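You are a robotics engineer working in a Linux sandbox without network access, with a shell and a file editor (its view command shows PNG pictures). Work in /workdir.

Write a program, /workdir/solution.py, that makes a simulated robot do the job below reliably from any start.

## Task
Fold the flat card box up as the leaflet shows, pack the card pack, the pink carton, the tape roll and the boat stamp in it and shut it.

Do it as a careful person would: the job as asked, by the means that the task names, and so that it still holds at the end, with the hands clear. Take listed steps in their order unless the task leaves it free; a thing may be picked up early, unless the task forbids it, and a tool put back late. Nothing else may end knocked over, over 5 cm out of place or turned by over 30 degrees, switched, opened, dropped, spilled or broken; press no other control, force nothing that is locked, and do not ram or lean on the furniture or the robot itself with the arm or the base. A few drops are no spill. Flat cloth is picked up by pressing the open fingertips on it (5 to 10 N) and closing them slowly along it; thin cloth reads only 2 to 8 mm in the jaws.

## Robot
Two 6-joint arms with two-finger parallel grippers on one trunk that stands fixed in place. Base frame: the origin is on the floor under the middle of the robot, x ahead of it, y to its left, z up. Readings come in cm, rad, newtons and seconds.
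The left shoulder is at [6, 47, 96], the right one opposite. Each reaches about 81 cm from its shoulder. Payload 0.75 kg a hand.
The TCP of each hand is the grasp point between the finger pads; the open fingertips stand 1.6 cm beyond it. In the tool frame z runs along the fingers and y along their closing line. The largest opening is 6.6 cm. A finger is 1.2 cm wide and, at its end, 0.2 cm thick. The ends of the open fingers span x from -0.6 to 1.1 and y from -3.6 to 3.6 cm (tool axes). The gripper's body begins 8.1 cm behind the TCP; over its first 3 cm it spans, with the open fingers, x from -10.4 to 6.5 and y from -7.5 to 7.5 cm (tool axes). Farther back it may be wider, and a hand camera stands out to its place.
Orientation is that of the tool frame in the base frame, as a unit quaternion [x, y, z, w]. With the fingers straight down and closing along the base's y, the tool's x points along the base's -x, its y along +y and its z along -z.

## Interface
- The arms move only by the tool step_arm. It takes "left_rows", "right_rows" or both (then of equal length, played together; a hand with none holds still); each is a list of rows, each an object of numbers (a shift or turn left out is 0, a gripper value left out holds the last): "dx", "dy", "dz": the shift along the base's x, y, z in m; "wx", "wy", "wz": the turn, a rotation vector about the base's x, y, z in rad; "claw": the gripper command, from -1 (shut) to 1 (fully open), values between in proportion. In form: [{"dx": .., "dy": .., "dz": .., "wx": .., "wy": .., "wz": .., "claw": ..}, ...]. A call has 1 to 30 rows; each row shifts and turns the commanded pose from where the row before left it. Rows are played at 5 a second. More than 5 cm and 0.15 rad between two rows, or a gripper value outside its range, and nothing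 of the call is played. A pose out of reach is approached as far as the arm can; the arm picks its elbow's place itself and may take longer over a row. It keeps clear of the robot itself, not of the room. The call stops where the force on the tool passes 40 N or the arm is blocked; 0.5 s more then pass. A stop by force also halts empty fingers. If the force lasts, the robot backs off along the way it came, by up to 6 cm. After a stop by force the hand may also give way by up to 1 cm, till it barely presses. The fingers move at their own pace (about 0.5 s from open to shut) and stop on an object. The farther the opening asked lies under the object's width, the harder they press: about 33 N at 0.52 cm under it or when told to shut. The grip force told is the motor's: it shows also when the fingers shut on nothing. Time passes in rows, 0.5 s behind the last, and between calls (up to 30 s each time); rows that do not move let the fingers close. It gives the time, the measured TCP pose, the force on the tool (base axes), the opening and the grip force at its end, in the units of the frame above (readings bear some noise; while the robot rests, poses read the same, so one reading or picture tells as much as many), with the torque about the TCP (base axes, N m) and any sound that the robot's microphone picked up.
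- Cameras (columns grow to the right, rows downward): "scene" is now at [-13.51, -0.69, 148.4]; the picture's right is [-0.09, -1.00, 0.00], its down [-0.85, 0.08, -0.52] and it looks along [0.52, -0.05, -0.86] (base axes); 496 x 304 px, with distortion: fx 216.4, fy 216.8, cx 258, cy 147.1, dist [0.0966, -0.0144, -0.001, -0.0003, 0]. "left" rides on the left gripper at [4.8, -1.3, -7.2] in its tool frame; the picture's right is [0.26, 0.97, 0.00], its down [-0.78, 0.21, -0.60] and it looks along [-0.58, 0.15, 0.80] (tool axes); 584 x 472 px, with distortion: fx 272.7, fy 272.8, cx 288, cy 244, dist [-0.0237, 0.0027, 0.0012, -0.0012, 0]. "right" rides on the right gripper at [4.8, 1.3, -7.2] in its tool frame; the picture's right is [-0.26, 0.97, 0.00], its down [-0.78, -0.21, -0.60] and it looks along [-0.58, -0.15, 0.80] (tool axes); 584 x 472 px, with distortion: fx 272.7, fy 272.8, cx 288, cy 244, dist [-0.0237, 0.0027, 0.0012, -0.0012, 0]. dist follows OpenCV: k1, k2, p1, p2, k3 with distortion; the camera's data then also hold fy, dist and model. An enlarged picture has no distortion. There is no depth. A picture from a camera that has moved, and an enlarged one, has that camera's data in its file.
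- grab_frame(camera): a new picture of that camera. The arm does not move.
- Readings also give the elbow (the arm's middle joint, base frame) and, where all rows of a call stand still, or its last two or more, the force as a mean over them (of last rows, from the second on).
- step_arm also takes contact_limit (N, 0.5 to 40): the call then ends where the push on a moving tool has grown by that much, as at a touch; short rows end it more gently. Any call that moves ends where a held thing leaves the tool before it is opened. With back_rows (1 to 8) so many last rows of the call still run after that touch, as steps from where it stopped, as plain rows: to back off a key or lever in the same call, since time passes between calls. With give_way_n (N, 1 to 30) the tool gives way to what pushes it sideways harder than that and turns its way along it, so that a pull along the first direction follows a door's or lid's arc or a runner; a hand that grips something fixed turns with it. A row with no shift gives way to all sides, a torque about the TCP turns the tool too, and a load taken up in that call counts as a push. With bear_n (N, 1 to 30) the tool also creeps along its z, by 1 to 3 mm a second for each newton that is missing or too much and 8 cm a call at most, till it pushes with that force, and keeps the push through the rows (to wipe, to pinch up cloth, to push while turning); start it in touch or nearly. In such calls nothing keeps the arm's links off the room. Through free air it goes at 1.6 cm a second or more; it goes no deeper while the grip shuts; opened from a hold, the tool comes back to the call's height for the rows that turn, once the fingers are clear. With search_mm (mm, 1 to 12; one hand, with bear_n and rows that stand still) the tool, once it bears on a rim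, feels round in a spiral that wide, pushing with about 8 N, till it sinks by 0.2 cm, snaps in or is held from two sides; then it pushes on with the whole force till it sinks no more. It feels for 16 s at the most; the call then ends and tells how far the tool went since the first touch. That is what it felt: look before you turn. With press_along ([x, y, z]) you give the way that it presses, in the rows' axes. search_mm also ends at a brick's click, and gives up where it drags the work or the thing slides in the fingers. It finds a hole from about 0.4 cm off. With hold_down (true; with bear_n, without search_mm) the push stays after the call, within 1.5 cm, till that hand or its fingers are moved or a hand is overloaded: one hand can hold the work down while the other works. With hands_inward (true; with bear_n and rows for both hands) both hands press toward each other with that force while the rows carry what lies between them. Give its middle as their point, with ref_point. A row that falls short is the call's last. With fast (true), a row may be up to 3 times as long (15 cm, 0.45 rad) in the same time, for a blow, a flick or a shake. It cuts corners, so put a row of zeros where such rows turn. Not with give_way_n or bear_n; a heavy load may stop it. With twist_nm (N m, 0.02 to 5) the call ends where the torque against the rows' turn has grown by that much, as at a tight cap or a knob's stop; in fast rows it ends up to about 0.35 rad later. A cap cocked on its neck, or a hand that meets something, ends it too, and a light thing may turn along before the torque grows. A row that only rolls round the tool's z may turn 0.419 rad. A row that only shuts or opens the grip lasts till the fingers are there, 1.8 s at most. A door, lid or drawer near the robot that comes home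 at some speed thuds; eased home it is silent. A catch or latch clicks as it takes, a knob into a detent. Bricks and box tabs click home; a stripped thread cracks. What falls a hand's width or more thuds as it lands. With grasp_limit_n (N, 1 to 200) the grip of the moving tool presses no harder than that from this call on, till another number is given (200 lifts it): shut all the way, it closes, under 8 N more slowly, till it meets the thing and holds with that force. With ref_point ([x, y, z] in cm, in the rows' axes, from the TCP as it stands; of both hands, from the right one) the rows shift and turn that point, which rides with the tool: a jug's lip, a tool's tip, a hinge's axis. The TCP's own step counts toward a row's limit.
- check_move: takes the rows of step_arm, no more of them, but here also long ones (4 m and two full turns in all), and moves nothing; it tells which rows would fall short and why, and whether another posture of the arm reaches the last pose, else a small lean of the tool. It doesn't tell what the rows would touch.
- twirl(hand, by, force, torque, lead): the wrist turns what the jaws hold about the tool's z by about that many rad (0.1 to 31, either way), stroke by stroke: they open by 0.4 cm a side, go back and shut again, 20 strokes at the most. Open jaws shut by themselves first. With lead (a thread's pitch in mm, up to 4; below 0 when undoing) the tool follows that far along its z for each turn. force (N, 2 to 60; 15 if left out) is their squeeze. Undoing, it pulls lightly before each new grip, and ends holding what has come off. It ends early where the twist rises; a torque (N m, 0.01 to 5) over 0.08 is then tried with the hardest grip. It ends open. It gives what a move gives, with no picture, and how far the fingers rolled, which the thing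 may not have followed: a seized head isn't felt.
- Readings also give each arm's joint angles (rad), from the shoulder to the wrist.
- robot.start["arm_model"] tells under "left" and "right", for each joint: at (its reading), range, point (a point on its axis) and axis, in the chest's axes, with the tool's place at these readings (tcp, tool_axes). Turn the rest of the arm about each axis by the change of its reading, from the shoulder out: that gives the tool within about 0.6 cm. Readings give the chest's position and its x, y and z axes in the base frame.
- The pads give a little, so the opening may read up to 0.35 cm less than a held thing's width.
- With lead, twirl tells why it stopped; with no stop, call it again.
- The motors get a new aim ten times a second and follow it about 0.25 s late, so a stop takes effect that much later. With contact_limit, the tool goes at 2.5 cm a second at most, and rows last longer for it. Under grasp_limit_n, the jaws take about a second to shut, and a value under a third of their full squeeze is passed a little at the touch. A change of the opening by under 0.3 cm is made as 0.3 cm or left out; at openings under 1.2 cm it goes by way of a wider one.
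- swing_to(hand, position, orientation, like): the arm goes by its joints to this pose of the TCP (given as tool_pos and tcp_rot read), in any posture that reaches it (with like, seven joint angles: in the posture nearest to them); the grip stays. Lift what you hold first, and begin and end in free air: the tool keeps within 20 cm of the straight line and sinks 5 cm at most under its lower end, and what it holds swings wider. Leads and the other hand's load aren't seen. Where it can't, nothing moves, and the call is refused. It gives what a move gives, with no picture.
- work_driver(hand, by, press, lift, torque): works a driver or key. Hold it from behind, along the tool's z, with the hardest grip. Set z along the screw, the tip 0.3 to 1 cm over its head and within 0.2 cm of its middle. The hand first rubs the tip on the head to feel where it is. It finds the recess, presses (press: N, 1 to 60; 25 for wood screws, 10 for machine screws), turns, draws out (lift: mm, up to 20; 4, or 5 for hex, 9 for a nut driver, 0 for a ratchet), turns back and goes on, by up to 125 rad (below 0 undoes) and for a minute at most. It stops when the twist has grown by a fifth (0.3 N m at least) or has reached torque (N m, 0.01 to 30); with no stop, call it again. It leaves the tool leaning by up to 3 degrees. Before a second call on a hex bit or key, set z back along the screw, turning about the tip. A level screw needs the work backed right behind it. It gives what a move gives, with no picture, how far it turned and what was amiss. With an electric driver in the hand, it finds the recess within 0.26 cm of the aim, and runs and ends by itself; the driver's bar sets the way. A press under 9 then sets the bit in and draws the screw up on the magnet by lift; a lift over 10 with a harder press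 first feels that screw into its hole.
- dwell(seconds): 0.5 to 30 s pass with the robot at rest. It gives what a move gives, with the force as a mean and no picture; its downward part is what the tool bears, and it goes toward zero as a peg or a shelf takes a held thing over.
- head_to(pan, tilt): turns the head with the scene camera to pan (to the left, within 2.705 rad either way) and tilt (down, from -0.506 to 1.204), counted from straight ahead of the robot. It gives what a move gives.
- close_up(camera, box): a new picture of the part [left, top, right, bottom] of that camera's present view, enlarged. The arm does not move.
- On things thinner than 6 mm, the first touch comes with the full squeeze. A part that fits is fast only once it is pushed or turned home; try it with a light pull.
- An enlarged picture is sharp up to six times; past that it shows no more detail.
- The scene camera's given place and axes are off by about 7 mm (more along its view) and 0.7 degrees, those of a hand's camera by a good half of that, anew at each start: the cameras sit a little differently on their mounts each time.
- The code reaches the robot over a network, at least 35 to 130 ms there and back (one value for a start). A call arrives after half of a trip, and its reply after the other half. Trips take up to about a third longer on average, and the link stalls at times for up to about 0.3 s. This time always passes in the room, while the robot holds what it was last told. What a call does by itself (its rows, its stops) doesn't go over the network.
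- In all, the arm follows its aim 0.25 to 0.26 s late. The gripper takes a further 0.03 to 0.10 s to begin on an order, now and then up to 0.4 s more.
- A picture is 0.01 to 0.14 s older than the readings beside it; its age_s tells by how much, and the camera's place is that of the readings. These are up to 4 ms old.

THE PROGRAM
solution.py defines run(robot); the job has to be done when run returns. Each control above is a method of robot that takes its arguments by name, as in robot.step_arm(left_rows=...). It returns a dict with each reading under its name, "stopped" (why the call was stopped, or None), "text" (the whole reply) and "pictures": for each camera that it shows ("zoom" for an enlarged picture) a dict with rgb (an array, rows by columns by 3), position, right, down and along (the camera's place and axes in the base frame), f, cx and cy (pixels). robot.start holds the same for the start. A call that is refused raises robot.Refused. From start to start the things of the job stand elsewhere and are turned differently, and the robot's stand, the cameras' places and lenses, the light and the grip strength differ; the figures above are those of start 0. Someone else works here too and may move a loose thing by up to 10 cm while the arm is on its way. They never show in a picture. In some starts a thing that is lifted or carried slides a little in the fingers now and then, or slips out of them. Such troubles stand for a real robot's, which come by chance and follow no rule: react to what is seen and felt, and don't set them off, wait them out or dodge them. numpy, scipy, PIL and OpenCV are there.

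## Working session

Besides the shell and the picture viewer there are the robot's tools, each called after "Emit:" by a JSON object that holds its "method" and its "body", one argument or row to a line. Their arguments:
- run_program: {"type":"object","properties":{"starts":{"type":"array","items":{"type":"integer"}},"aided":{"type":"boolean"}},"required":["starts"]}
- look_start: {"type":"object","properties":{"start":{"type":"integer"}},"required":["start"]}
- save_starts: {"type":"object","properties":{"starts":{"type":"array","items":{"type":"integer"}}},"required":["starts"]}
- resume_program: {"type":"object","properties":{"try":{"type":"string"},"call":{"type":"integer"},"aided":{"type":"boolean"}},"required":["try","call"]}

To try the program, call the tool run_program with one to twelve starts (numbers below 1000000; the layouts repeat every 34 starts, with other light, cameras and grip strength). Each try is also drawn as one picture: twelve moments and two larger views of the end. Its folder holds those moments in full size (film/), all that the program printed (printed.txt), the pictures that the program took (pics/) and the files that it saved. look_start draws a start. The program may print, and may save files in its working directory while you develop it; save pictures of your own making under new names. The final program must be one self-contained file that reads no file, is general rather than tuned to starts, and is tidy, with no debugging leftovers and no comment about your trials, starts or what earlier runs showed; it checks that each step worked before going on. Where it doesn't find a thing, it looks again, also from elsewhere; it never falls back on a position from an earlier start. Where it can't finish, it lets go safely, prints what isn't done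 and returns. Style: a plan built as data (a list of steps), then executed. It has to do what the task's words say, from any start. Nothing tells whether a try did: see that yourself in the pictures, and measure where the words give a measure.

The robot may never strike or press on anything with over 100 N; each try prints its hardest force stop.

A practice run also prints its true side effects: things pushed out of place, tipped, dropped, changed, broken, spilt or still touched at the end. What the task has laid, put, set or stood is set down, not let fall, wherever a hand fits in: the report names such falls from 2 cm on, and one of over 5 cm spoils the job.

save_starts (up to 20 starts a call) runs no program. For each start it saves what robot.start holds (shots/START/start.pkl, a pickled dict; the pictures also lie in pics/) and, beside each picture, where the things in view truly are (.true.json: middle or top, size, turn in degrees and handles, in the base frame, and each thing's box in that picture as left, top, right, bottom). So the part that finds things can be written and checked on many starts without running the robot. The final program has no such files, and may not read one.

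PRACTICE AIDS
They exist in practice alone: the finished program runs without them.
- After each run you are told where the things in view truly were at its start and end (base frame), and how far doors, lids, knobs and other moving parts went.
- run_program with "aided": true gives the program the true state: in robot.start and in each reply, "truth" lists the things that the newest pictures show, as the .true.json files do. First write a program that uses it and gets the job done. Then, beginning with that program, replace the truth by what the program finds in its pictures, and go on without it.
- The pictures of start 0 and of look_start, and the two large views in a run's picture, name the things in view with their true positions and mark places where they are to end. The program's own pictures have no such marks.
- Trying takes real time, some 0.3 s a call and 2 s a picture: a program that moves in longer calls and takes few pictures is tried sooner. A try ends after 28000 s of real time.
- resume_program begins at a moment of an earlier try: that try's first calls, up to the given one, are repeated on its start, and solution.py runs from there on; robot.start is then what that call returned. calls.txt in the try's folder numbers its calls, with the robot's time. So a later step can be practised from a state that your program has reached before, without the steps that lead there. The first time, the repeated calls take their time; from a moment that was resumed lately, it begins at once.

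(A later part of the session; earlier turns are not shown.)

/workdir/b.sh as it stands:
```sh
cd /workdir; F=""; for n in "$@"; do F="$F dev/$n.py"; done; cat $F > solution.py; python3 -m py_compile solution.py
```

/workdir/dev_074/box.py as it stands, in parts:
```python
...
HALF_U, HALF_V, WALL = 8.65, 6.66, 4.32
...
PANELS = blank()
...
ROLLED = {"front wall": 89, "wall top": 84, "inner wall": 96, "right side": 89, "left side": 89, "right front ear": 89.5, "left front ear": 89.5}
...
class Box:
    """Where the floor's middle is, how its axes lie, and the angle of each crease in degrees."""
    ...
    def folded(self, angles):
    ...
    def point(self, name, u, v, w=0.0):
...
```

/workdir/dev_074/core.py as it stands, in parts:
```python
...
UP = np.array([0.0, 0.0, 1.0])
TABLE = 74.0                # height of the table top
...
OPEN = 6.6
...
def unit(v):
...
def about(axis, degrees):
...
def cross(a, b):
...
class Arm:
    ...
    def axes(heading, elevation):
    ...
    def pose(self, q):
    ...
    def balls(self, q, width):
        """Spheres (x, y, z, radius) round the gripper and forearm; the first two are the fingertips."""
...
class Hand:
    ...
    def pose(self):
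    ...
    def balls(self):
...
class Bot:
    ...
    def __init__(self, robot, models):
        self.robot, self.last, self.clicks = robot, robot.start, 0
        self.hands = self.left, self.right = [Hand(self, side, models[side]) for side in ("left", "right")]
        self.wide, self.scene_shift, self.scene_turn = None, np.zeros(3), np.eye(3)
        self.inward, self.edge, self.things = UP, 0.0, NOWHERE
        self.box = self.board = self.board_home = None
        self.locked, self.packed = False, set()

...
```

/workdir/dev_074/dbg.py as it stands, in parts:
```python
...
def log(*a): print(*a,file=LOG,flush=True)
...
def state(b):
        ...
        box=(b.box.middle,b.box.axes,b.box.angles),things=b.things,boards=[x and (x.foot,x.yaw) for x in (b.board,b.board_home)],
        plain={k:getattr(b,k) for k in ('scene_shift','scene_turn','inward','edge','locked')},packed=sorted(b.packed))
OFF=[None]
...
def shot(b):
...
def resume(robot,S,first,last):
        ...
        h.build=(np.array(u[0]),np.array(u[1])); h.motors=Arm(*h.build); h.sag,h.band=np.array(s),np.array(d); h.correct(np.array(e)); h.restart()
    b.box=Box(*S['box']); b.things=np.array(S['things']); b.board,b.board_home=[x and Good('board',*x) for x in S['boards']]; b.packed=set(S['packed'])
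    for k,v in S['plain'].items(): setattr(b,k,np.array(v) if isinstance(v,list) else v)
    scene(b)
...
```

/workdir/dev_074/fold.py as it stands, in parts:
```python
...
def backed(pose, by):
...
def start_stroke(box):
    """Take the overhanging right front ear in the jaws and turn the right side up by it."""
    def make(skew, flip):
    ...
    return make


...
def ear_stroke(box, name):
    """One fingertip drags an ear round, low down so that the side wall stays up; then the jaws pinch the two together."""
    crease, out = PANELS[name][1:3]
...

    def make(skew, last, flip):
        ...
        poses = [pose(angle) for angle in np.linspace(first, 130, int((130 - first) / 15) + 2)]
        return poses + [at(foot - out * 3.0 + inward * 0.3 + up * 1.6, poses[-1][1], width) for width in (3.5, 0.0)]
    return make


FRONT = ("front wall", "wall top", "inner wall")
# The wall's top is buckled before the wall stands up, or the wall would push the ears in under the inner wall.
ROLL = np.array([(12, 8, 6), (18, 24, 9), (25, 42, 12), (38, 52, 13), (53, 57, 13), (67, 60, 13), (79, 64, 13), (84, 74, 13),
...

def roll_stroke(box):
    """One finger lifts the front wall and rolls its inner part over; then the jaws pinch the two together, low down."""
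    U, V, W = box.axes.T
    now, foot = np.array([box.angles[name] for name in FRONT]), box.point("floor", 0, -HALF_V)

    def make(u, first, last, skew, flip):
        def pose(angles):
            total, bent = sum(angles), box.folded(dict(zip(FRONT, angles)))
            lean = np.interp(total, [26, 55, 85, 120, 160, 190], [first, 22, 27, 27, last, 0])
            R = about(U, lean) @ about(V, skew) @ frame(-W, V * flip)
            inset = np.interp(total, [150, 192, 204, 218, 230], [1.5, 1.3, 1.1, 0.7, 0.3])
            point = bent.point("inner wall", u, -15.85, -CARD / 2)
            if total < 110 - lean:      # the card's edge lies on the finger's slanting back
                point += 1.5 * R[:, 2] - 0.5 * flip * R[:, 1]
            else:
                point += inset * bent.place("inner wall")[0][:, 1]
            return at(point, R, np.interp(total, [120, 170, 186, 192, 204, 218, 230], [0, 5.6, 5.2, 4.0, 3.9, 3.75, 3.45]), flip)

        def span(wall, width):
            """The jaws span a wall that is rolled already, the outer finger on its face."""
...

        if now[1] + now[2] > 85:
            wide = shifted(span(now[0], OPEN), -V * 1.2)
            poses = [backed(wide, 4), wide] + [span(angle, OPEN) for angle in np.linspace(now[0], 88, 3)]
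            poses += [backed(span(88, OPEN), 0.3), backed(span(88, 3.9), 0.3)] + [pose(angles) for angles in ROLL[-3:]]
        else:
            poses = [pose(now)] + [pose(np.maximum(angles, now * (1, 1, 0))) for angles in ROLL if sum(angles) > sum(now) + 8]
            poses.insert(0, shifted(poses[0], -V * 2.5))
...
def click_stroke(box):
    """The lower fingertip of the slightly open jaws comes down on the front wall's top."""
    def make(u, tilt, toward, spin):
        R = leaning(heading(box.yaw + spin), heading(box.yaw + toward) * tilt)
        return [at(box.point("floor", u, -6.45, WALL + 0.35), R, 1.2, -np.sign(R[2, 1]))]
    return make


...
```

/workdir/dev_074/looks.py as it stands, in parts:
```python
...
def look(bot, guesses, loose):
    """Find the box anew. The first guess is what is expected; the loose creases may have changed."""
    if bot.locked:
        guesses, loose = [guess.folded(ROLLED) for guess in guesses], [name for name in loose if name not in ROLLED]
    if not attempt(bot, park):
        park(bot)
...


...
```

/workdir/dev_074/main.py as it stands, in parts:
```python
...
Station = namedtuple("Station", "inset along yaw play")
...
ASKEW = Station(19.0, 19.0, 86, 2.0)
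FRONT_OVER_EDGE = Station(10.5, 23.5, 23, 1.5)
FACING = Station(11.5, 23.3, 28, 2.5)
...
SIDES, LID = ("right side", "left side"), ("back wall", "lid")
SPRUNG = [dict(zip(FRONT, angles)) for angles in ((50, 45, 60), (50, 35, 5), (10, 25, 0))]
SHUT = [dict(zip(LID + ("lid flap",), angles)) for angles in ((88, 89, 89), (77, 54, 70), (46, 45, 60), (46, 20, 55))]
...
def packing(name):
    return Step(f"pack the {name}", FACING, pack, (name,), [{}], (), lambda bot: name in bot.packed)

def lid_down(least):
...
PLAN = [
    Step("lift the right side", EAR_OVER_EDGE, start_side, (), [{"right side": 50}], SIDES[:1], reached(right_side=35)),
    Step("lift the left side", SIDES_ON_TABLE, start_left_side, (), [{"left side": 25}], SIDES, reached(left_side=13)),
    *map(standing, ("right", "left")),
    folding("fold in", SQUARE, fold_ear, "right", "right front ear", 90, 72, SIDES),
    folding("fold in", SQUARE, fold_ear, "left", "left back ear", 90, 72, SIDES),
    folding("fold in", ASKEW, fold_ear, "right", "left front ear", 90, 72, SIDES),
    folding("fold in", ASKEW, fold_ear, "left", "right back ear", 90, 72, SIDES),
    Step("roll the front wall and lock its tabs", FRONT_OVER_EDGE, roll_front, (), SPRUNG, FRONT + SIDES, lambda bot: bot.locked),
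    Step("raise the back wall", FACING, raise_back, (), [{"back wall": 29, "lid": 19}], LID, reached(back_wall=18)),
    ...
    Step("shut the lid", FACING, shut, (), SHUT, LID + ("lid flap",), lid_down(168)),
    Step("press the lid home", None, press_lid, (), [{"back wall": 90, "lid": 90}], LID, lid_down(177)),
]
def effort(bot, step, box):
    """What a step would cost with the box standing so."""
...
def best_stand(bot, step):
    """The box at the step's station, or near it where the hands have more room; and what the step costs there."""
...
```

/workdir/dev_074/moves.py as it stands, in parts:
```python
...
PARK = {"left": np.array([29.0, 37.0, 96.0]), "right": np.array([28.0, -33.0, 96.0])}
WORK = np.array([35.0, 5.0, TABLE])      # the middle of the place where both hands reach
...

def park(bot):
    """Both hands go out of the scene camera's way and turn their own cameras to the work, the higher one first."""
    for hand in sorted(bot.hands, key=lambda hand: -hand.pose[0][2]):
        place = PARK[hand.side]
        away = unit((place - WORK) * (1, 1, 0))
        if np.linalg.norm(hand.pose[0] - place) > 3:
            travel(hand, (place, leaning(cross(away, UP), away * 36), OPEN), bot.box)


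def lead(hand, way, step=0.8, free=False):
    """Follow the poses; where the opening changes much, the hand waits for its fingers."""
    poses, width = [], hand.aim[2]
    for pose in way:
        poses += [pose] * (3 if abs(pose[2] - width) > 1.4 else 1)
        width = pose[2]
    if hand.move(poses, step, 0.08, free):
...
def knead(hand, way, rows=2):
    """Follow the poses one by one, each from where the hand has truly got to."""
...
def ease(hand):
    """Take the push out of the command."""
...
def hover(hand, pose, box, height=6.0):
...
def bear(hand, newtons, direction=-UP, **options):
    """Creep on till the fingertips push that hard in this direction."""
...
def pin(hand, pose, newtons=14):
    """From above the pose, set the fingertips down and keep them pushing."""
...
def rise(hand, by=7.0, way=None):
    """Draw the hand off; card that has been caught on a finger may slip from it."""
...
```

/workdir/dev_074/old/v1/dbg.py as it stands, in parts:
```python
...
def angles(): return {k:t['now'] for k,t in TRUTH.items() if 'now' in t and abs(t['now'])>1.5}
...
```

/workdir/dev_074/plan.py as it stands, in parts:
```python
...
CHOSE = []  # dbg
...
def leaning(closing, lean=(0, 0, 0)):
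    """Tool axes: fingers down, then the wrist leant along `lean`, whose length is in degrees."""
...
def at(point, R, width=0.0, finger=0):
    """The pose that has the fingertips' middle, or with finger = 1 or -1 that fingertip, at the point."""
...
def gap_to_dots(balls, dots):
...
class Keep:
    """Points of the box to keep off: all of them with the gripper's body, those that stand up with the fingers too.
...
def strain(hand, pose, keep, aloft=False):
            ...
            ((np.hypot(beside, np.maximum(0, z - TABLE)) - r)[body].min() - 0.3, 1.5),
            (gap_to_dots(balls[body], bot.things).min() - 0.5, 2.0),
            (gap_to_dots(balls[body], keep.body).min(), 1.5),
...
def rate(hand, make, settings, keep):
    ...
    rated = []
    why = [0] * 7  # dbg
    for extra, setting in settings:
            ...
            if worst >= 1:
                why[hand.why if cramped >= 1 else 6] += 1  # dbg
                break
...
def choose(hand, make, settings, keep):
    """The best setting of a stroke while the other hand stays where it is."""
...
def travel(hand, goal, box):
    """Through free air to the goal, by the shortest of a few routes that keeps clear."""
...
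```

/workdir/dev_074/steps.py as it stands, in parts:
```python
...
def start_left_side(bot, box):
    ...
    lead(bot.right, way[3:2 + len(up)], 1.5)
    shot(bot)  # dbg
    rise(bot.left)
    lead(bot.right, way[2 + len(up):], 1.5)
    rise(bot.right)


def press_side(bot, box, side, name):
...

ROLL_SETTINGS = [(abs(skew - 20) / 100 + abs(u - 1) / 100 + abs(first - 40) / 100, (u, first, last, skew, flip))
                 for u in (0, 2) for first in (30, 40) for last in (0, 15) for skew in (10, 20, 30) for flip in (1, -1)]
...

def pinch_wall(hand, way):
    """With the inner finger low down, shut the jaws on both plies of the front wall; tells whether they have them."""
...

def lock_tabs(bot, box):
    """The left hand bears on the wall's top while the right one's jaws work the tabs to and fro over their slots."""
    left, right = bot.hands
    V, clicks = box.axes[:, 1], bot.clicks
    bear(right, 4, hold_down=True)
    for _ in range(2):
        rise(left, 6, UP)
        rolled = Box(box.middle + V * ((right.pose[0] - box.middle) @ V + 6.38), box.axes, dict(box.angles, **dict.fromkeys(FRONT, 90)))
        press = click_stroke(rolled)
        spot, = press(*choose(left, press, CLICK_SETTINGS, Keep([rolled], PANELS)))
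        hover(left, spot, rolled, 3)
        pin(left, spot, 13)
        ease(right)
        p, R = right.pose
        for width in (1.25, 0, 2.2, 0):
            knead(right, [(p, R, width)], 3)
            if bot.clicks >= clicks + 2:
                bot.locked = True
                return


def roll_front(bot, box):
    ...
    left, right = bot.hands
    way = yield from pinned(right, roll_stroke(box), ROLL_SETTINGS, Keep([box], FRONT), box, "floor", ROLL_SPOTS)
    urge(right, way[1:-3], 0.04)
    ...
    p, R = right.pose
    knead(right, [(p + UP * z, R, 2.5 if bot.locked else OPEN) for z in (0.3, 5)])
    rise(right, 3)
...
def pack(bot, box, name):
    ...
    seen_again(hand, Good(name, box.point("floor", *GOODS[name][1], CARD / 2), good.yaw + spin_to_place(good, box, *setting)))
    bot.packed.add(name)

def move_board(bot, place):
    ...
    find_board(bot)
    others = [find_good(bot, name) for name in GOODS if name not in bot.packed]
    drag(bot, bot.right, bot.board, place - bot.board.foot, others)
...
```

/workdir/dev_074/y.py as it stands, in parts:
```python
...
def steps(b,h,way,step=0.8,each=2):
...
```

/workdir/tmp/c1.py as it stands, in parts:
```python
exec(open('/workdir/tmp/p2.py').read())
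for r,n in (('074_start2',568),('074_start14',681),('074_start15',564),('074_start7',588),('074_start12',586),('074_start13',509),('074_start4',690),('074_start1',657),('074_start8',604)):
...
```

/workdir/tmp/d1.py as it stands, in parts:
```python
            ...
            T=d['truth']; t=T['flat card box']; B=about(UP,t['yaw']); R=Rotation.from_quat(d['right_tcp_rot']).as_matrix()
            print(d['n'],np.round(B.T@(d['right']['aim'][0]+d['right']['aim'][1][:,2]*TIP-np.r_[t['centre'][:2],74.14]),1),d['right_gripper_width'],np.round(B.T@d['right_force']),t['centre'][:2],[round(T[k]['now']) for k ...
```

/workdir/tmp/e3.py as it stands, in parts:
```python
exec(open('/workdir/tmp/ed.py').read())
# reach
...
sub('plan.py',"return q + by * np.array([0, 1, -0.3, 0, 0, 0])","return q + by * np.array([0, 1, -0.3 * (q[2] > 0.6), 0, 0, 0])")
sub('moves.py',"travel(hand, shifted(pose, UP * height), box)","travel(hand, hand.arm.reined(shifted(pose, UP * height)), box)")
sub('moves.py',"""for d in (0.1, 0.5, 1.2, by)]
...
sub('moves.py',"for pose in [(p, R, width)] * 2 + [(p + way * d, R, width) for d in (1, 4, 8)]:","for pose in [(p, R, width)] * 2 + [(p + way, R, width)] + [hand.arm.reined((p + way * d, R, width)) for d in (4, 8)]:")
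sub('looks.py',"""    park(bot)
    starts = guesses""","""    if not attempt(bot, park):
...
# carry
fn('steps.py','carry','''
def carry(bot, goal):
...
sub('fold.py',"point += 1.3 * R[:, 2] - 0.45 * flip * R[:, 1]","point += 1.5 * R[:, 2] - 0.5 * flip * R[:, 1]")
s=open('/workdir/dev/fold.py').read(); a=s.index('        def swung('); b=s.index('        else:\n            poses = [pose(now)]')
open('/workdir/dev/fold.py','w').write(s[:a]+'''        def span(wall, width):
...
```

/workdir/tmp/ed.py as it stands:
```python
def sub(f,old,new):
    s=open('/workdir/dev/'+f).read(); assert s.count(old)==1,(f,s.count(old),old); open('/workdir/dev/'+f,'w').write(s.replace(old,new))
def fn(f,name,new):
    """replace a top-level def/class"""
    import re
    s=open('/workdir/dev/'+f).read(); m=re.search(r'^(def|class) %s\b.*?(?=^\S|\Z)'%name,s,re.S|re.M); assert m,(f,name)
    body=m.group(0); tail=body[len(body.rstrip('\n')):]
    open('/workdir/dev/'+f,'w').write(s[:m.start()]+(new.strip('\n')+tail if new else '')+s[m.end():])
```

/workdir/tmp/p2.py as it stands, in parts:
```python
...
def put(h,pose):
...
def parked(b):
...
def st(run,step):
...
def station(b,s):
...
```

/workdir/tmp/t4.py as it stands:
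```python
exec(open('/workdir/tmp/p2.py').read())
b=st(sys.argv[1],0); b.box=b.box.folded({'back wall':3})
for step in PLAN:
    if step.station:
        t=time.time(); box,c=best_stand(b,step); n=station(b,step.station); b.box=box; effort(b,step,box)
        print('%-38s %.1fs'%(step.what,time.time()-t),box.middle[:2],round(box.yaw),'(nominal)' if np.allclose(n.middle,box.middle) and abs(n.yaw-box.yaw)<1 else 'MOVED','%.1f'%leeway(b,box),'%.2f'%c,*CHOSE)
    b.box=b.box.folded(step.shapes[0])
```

```bash
cd /workdir; cat > tmp/e4.py <<'E'
exec(open('/workdir/tmp/ed.py').read())
# front ears stay a little open
sub('fold.py','''    """One fingertip drags an ear round, low down so that the side wall stays up; then the jaws pinch the two together."""''',
'''    """One fingertip drags an ear round, low down so that the side wall stays up.

    A back ear is then pinched to the side wall. A front ear is let back, so that it will lean on the front wall.
    """''')
sub('fold.py','''        return poses + [at(foot - out * 3.0 + inward * 0.3 + up * 1.6, poses[-1][1], width) for width in (3.5, 0.0)]
''','''        R = poses[-1][1]
        if "front" in name:
            return poses + [at(foot + radius * about(spin, angle) @ out + up * 1.7, R, 6.0, flip) for angle in (95, 58)]
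        return poses + [at(foot - out * 3.0 + inward * 0.3 + up * 1.6, R, width) for width in (3.5, 0.0)]
''')
s=open('/workdir/dev/fold.py').read(); a=s.index("# The wall's top is buckled"); b=s.index('def roll_stroke')
s=s[:a]+'''# The wall's top is creased while the wall lies low; a wall that stood up straight would push the ears in.
ROLL = np.array([(12, 8, 6), (18, 24, 9), (21, 42, 12), (14, 55, 12), (6, 70, 12), (3, 86, 12), (16, 84, 11), (31, 80, 10), (46, 75, 10),
                 (60, 70, 10), (72, 67, 10), (80, 68, 12), (85, 75, 13), (87, 84, 14), (88, 85, 19), (88, 86, 30), (88, 88, 42), (88, 88, 54)])


'''+s[b:]; open('/workdir/dev/fold.py','w').write(s)
sub('fold.py','''    now, foot = np.array([box.angles[name] for name in FRONT]), box.point("floor", 0, -HALF_V)
''','''    now = np.array([box.angles[name] for name in FRONT])
''')
sub('fold.py','''[26, 55, 85, 120, 160, 190], [first, 22, 27, 27, last, 0])''','''[26, 55, 75, 85, 160, 190], [first, 24, 14, 8, last, 0])''')
sub('fold.py','''np.interp(total, [150, 192, 204, 218, 230], [1.5, 1.3, 1.1, 0.7, 0.3])''','''np.interp(total, [140, 185, 192, 204, 218, 230], [1.7, 1.1, 0.95, 0.85, 0.6, 0.3])''')
sub('fold.py','''point += 1.5 * R[:, 2] - 0.5 * flip * R[:, 1]''','''point += np.interp(total, [55, 85], [1.5, 1.8]) * R[:, 2] - 0.5 * flip * R[:, 1]''')
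sub('fold.py','''[120, 170, 186, 192, 204, 218, 230], [0, 5.6, 5.2, 4.0, 3.9, 3.75, 3.45])''','''[120, 170, 185, 192, 204, 218, 230], [0, 5.8, 5.4, 4.5, 4.2, 4.0, 3.6])''')
sub('fold.py','''now[1] + now[2] > 85:''','''now[1] + now[2] > 80:''')
sub('fold.py','''backed(span(88, 3.9), 0.3)]''','''backed(span(88, 4.1), 0.3)]''')
sub('fold.py','''[pose(np.maximum(angles, now * (1, 1, 0))) for angles in ROLL if sum(angles) > sum(now) + 8]''','''[pose(angles) for angles in ROLL if sum(angles) > sum(now) + 8 and angles[0] > now[0] - 12]''')

s=open('/workdir/dev/steps.py').read(); a=s.index("ROLL_SETTINGS = "); b=s.index('def pinch_wall')
s=s[:a]+'''ROLL_SETTINGS = [(abs(skew - 20) / 100 + abs(first - 40) / 100 + last / 150, (4, first, last, skew, flip))
                 for first in (30, 40) for last in (0, 15) for skew in (10, 20, 30) for flip in (1, -1)]
ROLL_SPOTS = [(abs(v) / 30 + abs(u) / 40, u, v) for u in (-3, 0) for v in (0, 2)]
CLICK_SETTINGS = [(abs(u + 4) / 30 + tilt / 200 + abs(np.sin(np.radians(spin))) / 5, (u, tilt, toward, spin))
                  for u in (-6, -5, -4, -3) for tilt in (10, 18, 26, 35) for toward in (150, 180, 210) for spin in range(0, 360, 30)]


'''+s[b:]; open('/workdir/dev/steps.py','w').write(s)
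sub('fold.py','''        return [at(box.point("floor", u, -6.45, WALL + 0.35), R, 1.2, -np.sign(R[2, 1]))]''','''        return [at(box.point("floor", u, -6.45, WALL + height), R, 1.2, -np.sign(R[2, 1])) for height in (0.35, -1.0)]''')
sub('fold.py','''comes down on the front wall's top."""''','''comes down on the front wall's top; the second pose is where it strives to."""''')
fn('steps.py','lock_tabs','''
def lock_tabs(bot, box):
    """The left hand bears on the wall's top while the right one's jaws work the tabs to and fro over their slots."""
    left, right = bot.hands
    V = box.axes[:, 1]
    bear(right, 4, hold_down=True)
    for _ in range(2):
        rise(left, 6, UP)
        rolled = Box(box.middle + V * ((right.pose[0] - box.middle) @ V + 6.38), box.axes, dict(box.angles, **dict.fromkeys(FRONT, 90)))
        press = click_stroke(rolled)
        spot, _ = press(*choose(left, press, CLICK_SETTINGS, Keep([rolled], PANELS)))
        log('   press', *CHOSE)  # dbg
        hover(left, spot, rolled, 3)
        pin(left, spot, 13)
        ease(right)
        p, R = right.pose
        for width in (1.25, 0, 2.2, 0, 1.6, 0):
            knead(right, [(p, R, width)], 3)
            if bot.clicks >= 2:
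                return
''')
sub('steps.py','''2.5 if bot.locked else OPEN''','''2.5 if bot.clicks >= 2 else OPEN''')
sub('core.py','''        self.locked, self.packed = False, set()''','''        self.done = set()''')
sub('steps.py','''    bot.packed.add(name)''','''    bot.done.add(name)''')
sub('steps.py','''if name not in bot.packed]''','''if name not in bot.done]''')
sub('steps.py','''    shot(bot)  # dbg
    rise(bot.right)


def drag''','''    shot(bot)  # dbg
    bot.done.add("lid")
    rise(bot.right)


def drag''')
sub('main.py','''lambda bot: name in bot.packed''','''lambda bot: name in bot.done''')
sub('main.py','''LID, lid_down(177)),''','''LID, lambda bot: "lid" in bot.done and lid_down(175)(bot)),''')
sub('main.py','''SPRUNG = [dict(zip(FRONT, angles)) for angles in ((50, 45, 60), (50, 35, 5), (10, 25, 0))]''','''SPRUNG = [dict(zip(FRONT, angles)) for angles in ((50, 42, 62), (48, 42, 5), (8, 42, 0), (3, 10, 0))]''')
sub('main.py','''roll_front, (), SPRUNG, FRONT + SIDES, lambda bot: bot.locked),''','''roll_front, (), [ROLLED] + SPRUNG,
         ("front wall", "inner wall") + SIDES, lambda bot: bot.clicks >= 2 and bot.box.angles["front wall"] > 70),''')
sub('main.py','''"right front ear", 90, 72,''','''"right front ear", 74, 62,''')
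sub('main.py','''"left front ear", 90, 72,''','''"left front ear", 74, 62,''')
sub('looks.py','''    if bot.locked:
        guesses, loose = [guess.folded(ROLLED) for guess in guesses], [name for name in loose if name not in ROLLED]
''','''    if bot.clicks >= 2 and "front wall" not in loose:
        guesses, loose = [guess.folded(ROLLED) for guess in guesses], [name for name in loose if name not in ROLLED]
''')
fn('moves.py','park','''
def park(bot):
    """Both hands go out of the scene camera's way and turn their own cameras to the work; the higher one first, if it can."""
    def go(hand):
        place = PARK[hand.side]
        away = unit((place - WORK) * (1, 1, 0))
        if np.linalg.norm(hand.pose[0] - place) > 3:
            travel(hand, (place, leaning(cross(away, UP), away * 36), OPEN), bot.box)

    lower, higher = sorted(bot.hands, key=lambda hand: hand.pose[0][2])
    with suppress(Trouble):
        go(higher)
    go(lower)
    go(higher)
''')
sub('dbg.py',"""('scene_shift','scene_turn','inward','edge','locked')},packed=sorted(b.packed))""","""('scene_shift','scene_turn','inward','edge','clicks')},packed=sorted(b.done))""")
sub('dbg.py',"b.packed=set(","b.done=set(")
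E
python3 tmp/e4.py; grep -n "locked\|packed" dev/{core,box,sight,calib,room,pack,spot,plan,fold,moves,looks,steps,main}.py
cat > tmp/t5.py <<'E'
exec(open('/workdir/tmp/p2.py').read())
step=PLAN[8]
for r in sys.argv[1:]:
    b=st(r,8); b.box=b.box.folded({'right front ear':74,'left front ear':74})
    box,c=best_stand(b,step); b.box=box; effort(b,step,box); n=station(b,step.station)
    s='%s %s %d %s %.2f %s %s'%(r,box.middle[:2],box.yaw,'nom' if np.allclose(n.middle,box.middle) and abs(n.yaw-box.yaw)<1 else 'MOVED',c,*CHOSE)
    way=roll_stroke(box)(*CHOSE[1][0]); put(b.right,way[-1]); b.last['right_gripper_width']=0.8
    rolled=box.folded(dict.fromkeys(FRONT,90))
    try: choose(b.left,click_stroke(rolled),CLICK_SETTINGS,Keep([rolled],PANELS)); s+=' | %s %s'%(CHOSE[0],CHOSE[1][0])
    except Trouble as t: s+=' | '+str(t)
    parked(b)
    s+=' | '+' '.join('%.2f'%effort(b,step,box.folded(x)) for x in SPRUNG+[ROLLED])
    print(s)
E
python3 tmp/t5.py 074_start{1,2,4,7,8,14}
```

```text
dev/box.py:48:# the angles that the locked front wall keeps
dev/main.py:143:        print("The box is folded, packed and shut.")Traceback (most recent call last):
  File "/workdir/tmp/t5.py", line 6, in <module>
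    s='%s %s %d %s %.2f %s %s'%(r,box.middle[:2],box.yaw,'nom' if np.allclose(n.middle,box.middle) and abs(n.yaw-box.yaw)<1 else 'MOVED',c,*CHOSE)
      ~~~~~~~~~~~~~~~~~~~~~~~~^~~~~~~~~~~~~~~~~~~~~~~~~~~~~~~~~~~~~~~~~~~~~~~~~~~~~~~~~~~~~~~~~~~~~~~~~~~~~~~~~~~~~~~~~~~~~~~~~~~~~~~~~~~~~~~~~~~~
TypeError: not all arguments converted during string formatting
```

```bash
cd /workdir; sed -i "s/c,\*CHOSE)/c,*CHOSE[:2]) if c<9 else r+' inf '+str(CHOSE)/; s/^    way=roll/    if c>9: print(s); continue\n    way=roll/" tmp/t5.py; python3 tmp/t5.py 074_start{1,2,4,7,8,14}
```

```text
074_start1 inf ['none fits', 'right', [6, 0, 0, 0, 0, 12, 6]]
074_start2 inf ['none fits', 'right', [6, 2, 0, 0, 0, 12, 4]]
074_start4 inf ['none fits', 'right', [6, 2, 0, 0, 0, 12, 4]]
074_start7 inf ['none fits', 'right', [6, 2, 0, 0, 0, 12, 4]]
074_start8 inf ['none fits', 'right', [6, 2, 0, 0, 0, 12, 4]]
074_start14 inf ['none fits', 'right', [6, 2, 0, 0, 0, 12, 4]]
```

```bash
cd /workdir; python3 - <<'E'
exec(open('/workdir/tmp/ed.py').read())
sub('steps.py','Keep([box], FRONT), box, "floor", ROLL_SPOTS)','Keep([box], FRONT + ("right front ear",)), box, "floor", ROLL_SPOTS)')
E
python3 tmp/t5.py 074_start{1,2,4,7,8,14}
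```

```text
074_start1 [34.34  1.73] -21 nom 0.29 [0.01 0.28 0.  ] ((4, 40, 0, 20, 1), (0, 2, 30, 90, 180)) | [0.26 0.   0.71] (-6, 10, 180, 330) | 0.31 0.77 0.29 0.29 0.31
074_start2 [34.8   1.25] -22 nom 0.27 [0.   0.27 0.  ] ((4, 40, 0, 20, 1), (0, 2, 30, 90, 180)) | [0.3  0.   0.03] (-5, 26, 150, 30) | 0.28 0.74 0.27 0.27 0.28
074_start4 [34.07  1.15] -21 nom 0.32 [0.   0.32 0.  ] ((4, 40, 0, 20, 1), (0, 2, 30, 90, 180)) | [0.23 0.   0.71] (-6, 10, 180, 330) | 0.33 0.80 0.32 0.32 0.33
074_start7 [34.51  1.27] -22 nom 0.28 [0.   0.28 0.  ] ((4, 40, 0, 20, 1), (0, 2, 30, 90, 180)) | [0.38 0.   0.29] (-6, 18, 150, 30) | 0.29 0.77 0.28 0.28 0.30
074_start8 [34.15  0.92] -22 nom 0.29 [0.   0.29 0.  ] ((4, 40, 0, 20, 1), (0, 2, 30, 90, 180)) | [0.42 0.   0.29] (-6, 18, 150, 30) | 0.30 0.77 0.29 0.29 0.30
074_start14 [34.28  1.36] -21 nom 0.29 [0.   0.28 0.  ] ((4, 40, 0, 20, 1), (0, 2, 30, 90, 180)) | [0.37 0.   0.56] (-5, 18, 150, 30) | 0.30 0.77 0.29 0.29 0.30
```

```bash
cd /workdir; python3 - <<'E'
exec(open('/workdir/tmp/ed.py').read())
sub('plan.py','''            (gap_to_dots(balls[body], bot.things)''','''            ((beside - r)[z < TABLE - 0.2].min(initial=9), 1.2),
            (gap_to_dots(balls[body], bot.things)''')
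sub('plan.py','why = [0] * 7','why = [0] * 8'); sub('plan.py','if cramped >= 1 else 6]','if cramped >= 1 else 7]')
sub('main.py','Station(10.5, 23.5, 23, 1.5)','Station(12.0, 23.5, 23, 1.5)')
E
python3 tmp/t5.py 074_start{1,2,4,7,8,14}; python3 tmp/t4.py 074_start7 | head -10
```

```text
074_start1 [35.38  2.81] -31 MOVED 0.27 [0.   0.27 0.  ] ((4, 40, 0, 20, 1), (0, 2, 30, 90, 180)) | [0.26 0.   0.54] (-6, 18, 150, 330) | 0.28 0.76 0.27 0.27 0.28
074_start2 [34.45  0.9 ] -22 MOVED 0.27 [0.   0.27 0.  ] ((4, 40, 0, 20, 1), (0, 2, 30, 90, 180)) | [0.23 0.   0.28] (-4, 26, 150, 30) | 0.28 0.75 0.27 0.27 0.28
074_start4 [33.72  0.79] -21 MOVED 0.33 [0.   0.33 0.  ] ((4, 40, 0, 20, 1), (0, 2, 30, 90, 180)) | [0.26 0.   0.71] (-6, 10, 180, 330) | 0.33 0.81 0.33 0.33 0.33
074_start7 [34.15  0.92] -22 MOVED 0.29 [0.   0.29 0.  ] ((4, 40, 0, 20, 1), (0, 2, 30, 90, 180)) | [0.44 0.   0.29] (-6, 18, 150, 30) | 0.30 0.77 0.29 0.29 0.30
074_start8 [33.8   0.57] -22 MOVED 0.29 [0.   0.29 0.  ] ((4, 40, 0, 20, 1), (0, 2, 30, 90, 180)) | [0.48 0.   0.29] (-6, 18, 150, 30) | 0.31 0.78 0.29 0.29 0.31
074_start14 [33.93  1.  ] -21 MOVED 0.29 [0.   0.29 0.  ] ((4, 40, 0, 20, 1), (0, 2, 30, 90, 180)) | [0.23 0.   0.71] (-6, 10, 180, 330) | 0.30 0.77 0.29 0.29 0.30
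lift the right side                    0.3s [29.42  2.55] -52 (nominal) 3.8 0.02 [0.   0.02 0.02] ((0, 1), (-6, 4, 0, 0, 135))
lift the left side                     0.5s [32.74  5.16] -50 (nominal) 4.5 0.30 [0.2 0.1 0. ] ((-20, 1), (-10.4, 4, 15, 45, 270))
stand up the right side                0.6s [36.27  6.58] -55 (nominal) 2.6 0.18 [0.08 0.1  0.  ] ((3, 30, 25, 0, -1), (-3, 4, 15, 90, 135))
stand up the left side                 0.8s [36.27  6.58] -55 (nominal) 2.6 0.36 [0.26 0.1  0.  ] ((3, 15, 25, 15, 1), (3, -4, 15, 225, 0))
fold in the right front ear            0.7s [36.27  6.58] -55 (nominal) 2.4 0.05 [0.   0.05 0.  ] ((0, 0, 1), (-5, 10, 0, 0, 135))
fold in the left back ear              0.7s [36.27  6.58] -55 (nominal) 2.4 0.40 [0.35 0.05 0.  ] ((30, 0, -1), (0, -10, 0, 0, 45))
fold in the left front ear             9.3s [35.92 14.71] 53 MOVED 5.2 0.45 [0.44 0.   0.08] ((0, 10, 1), (4, 3, 0, 0, 135))
fold in the right back ear             0.8s [37.34 10.47] 41 (nominal) 1.5 0.15 [0.   0.15 0.  ] ((0, 0, -1), (-5, -10, 15, 225, 45))
roll the front wall and lock its tabs  2.6s [34.15  0.92] -22 MOVED 3.9 0.29 [0.   0.29 0.  ] ((4, 40, 0, 20, 1), (0, 2, 30, 90, 180))
raise the back wall                    0.3s [35.07  2.12] -17 (nominal) 3.4 0.38 [0.32 0.06 0.  ] ((30, 1), (-3, 0, -1))
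```

```bash
cd /workdir && ls dev && wc -l dev/*.py && cat bx.sh && grep -n "FRONT_OVER_EDGE" dev/*.py
```

```text
box.py
cal.py
calib.py
core.py
dbg.py
e.py
fold.py
looks.py
main.py
moves.py
old
pack.py
plan.py
r.py
room.py
sight.py
spot.py
steps.py
x.py
y.py
   102 dev/box.py
     1 dev/cal.py
   111 dev/calib.py
   282 dev/core.py
    66 dev/dbg.py
    18 dev/e.py
   248 dev/fold.py
   151 dev/looks.py
   146 dev/main.py
   158 dev/moves.py
    71 dev/pack.py
   181 dev/plan.py
     5 dev/r.py
    38 dev/room.py
   277 dev/sight.py
    87 dev/spot.py
   390 dev/steps.py
    78 dev/x.py
    56 dev/y.py
  2466 total
cd /workdir; ./b.sh core box sight calib room pack spot plan fold moves looks steps main dbg "$@"
dev/main.py:11:FRONT_OVER_EDGE = Station(12.0, 23.5, 23, 1.5)
dev/main.py:52:    Step("roll the front wall and lock its tabs", FRONT_OVER_EDGE, roll_front, (), [ROLLED] + SPRUNG,
```

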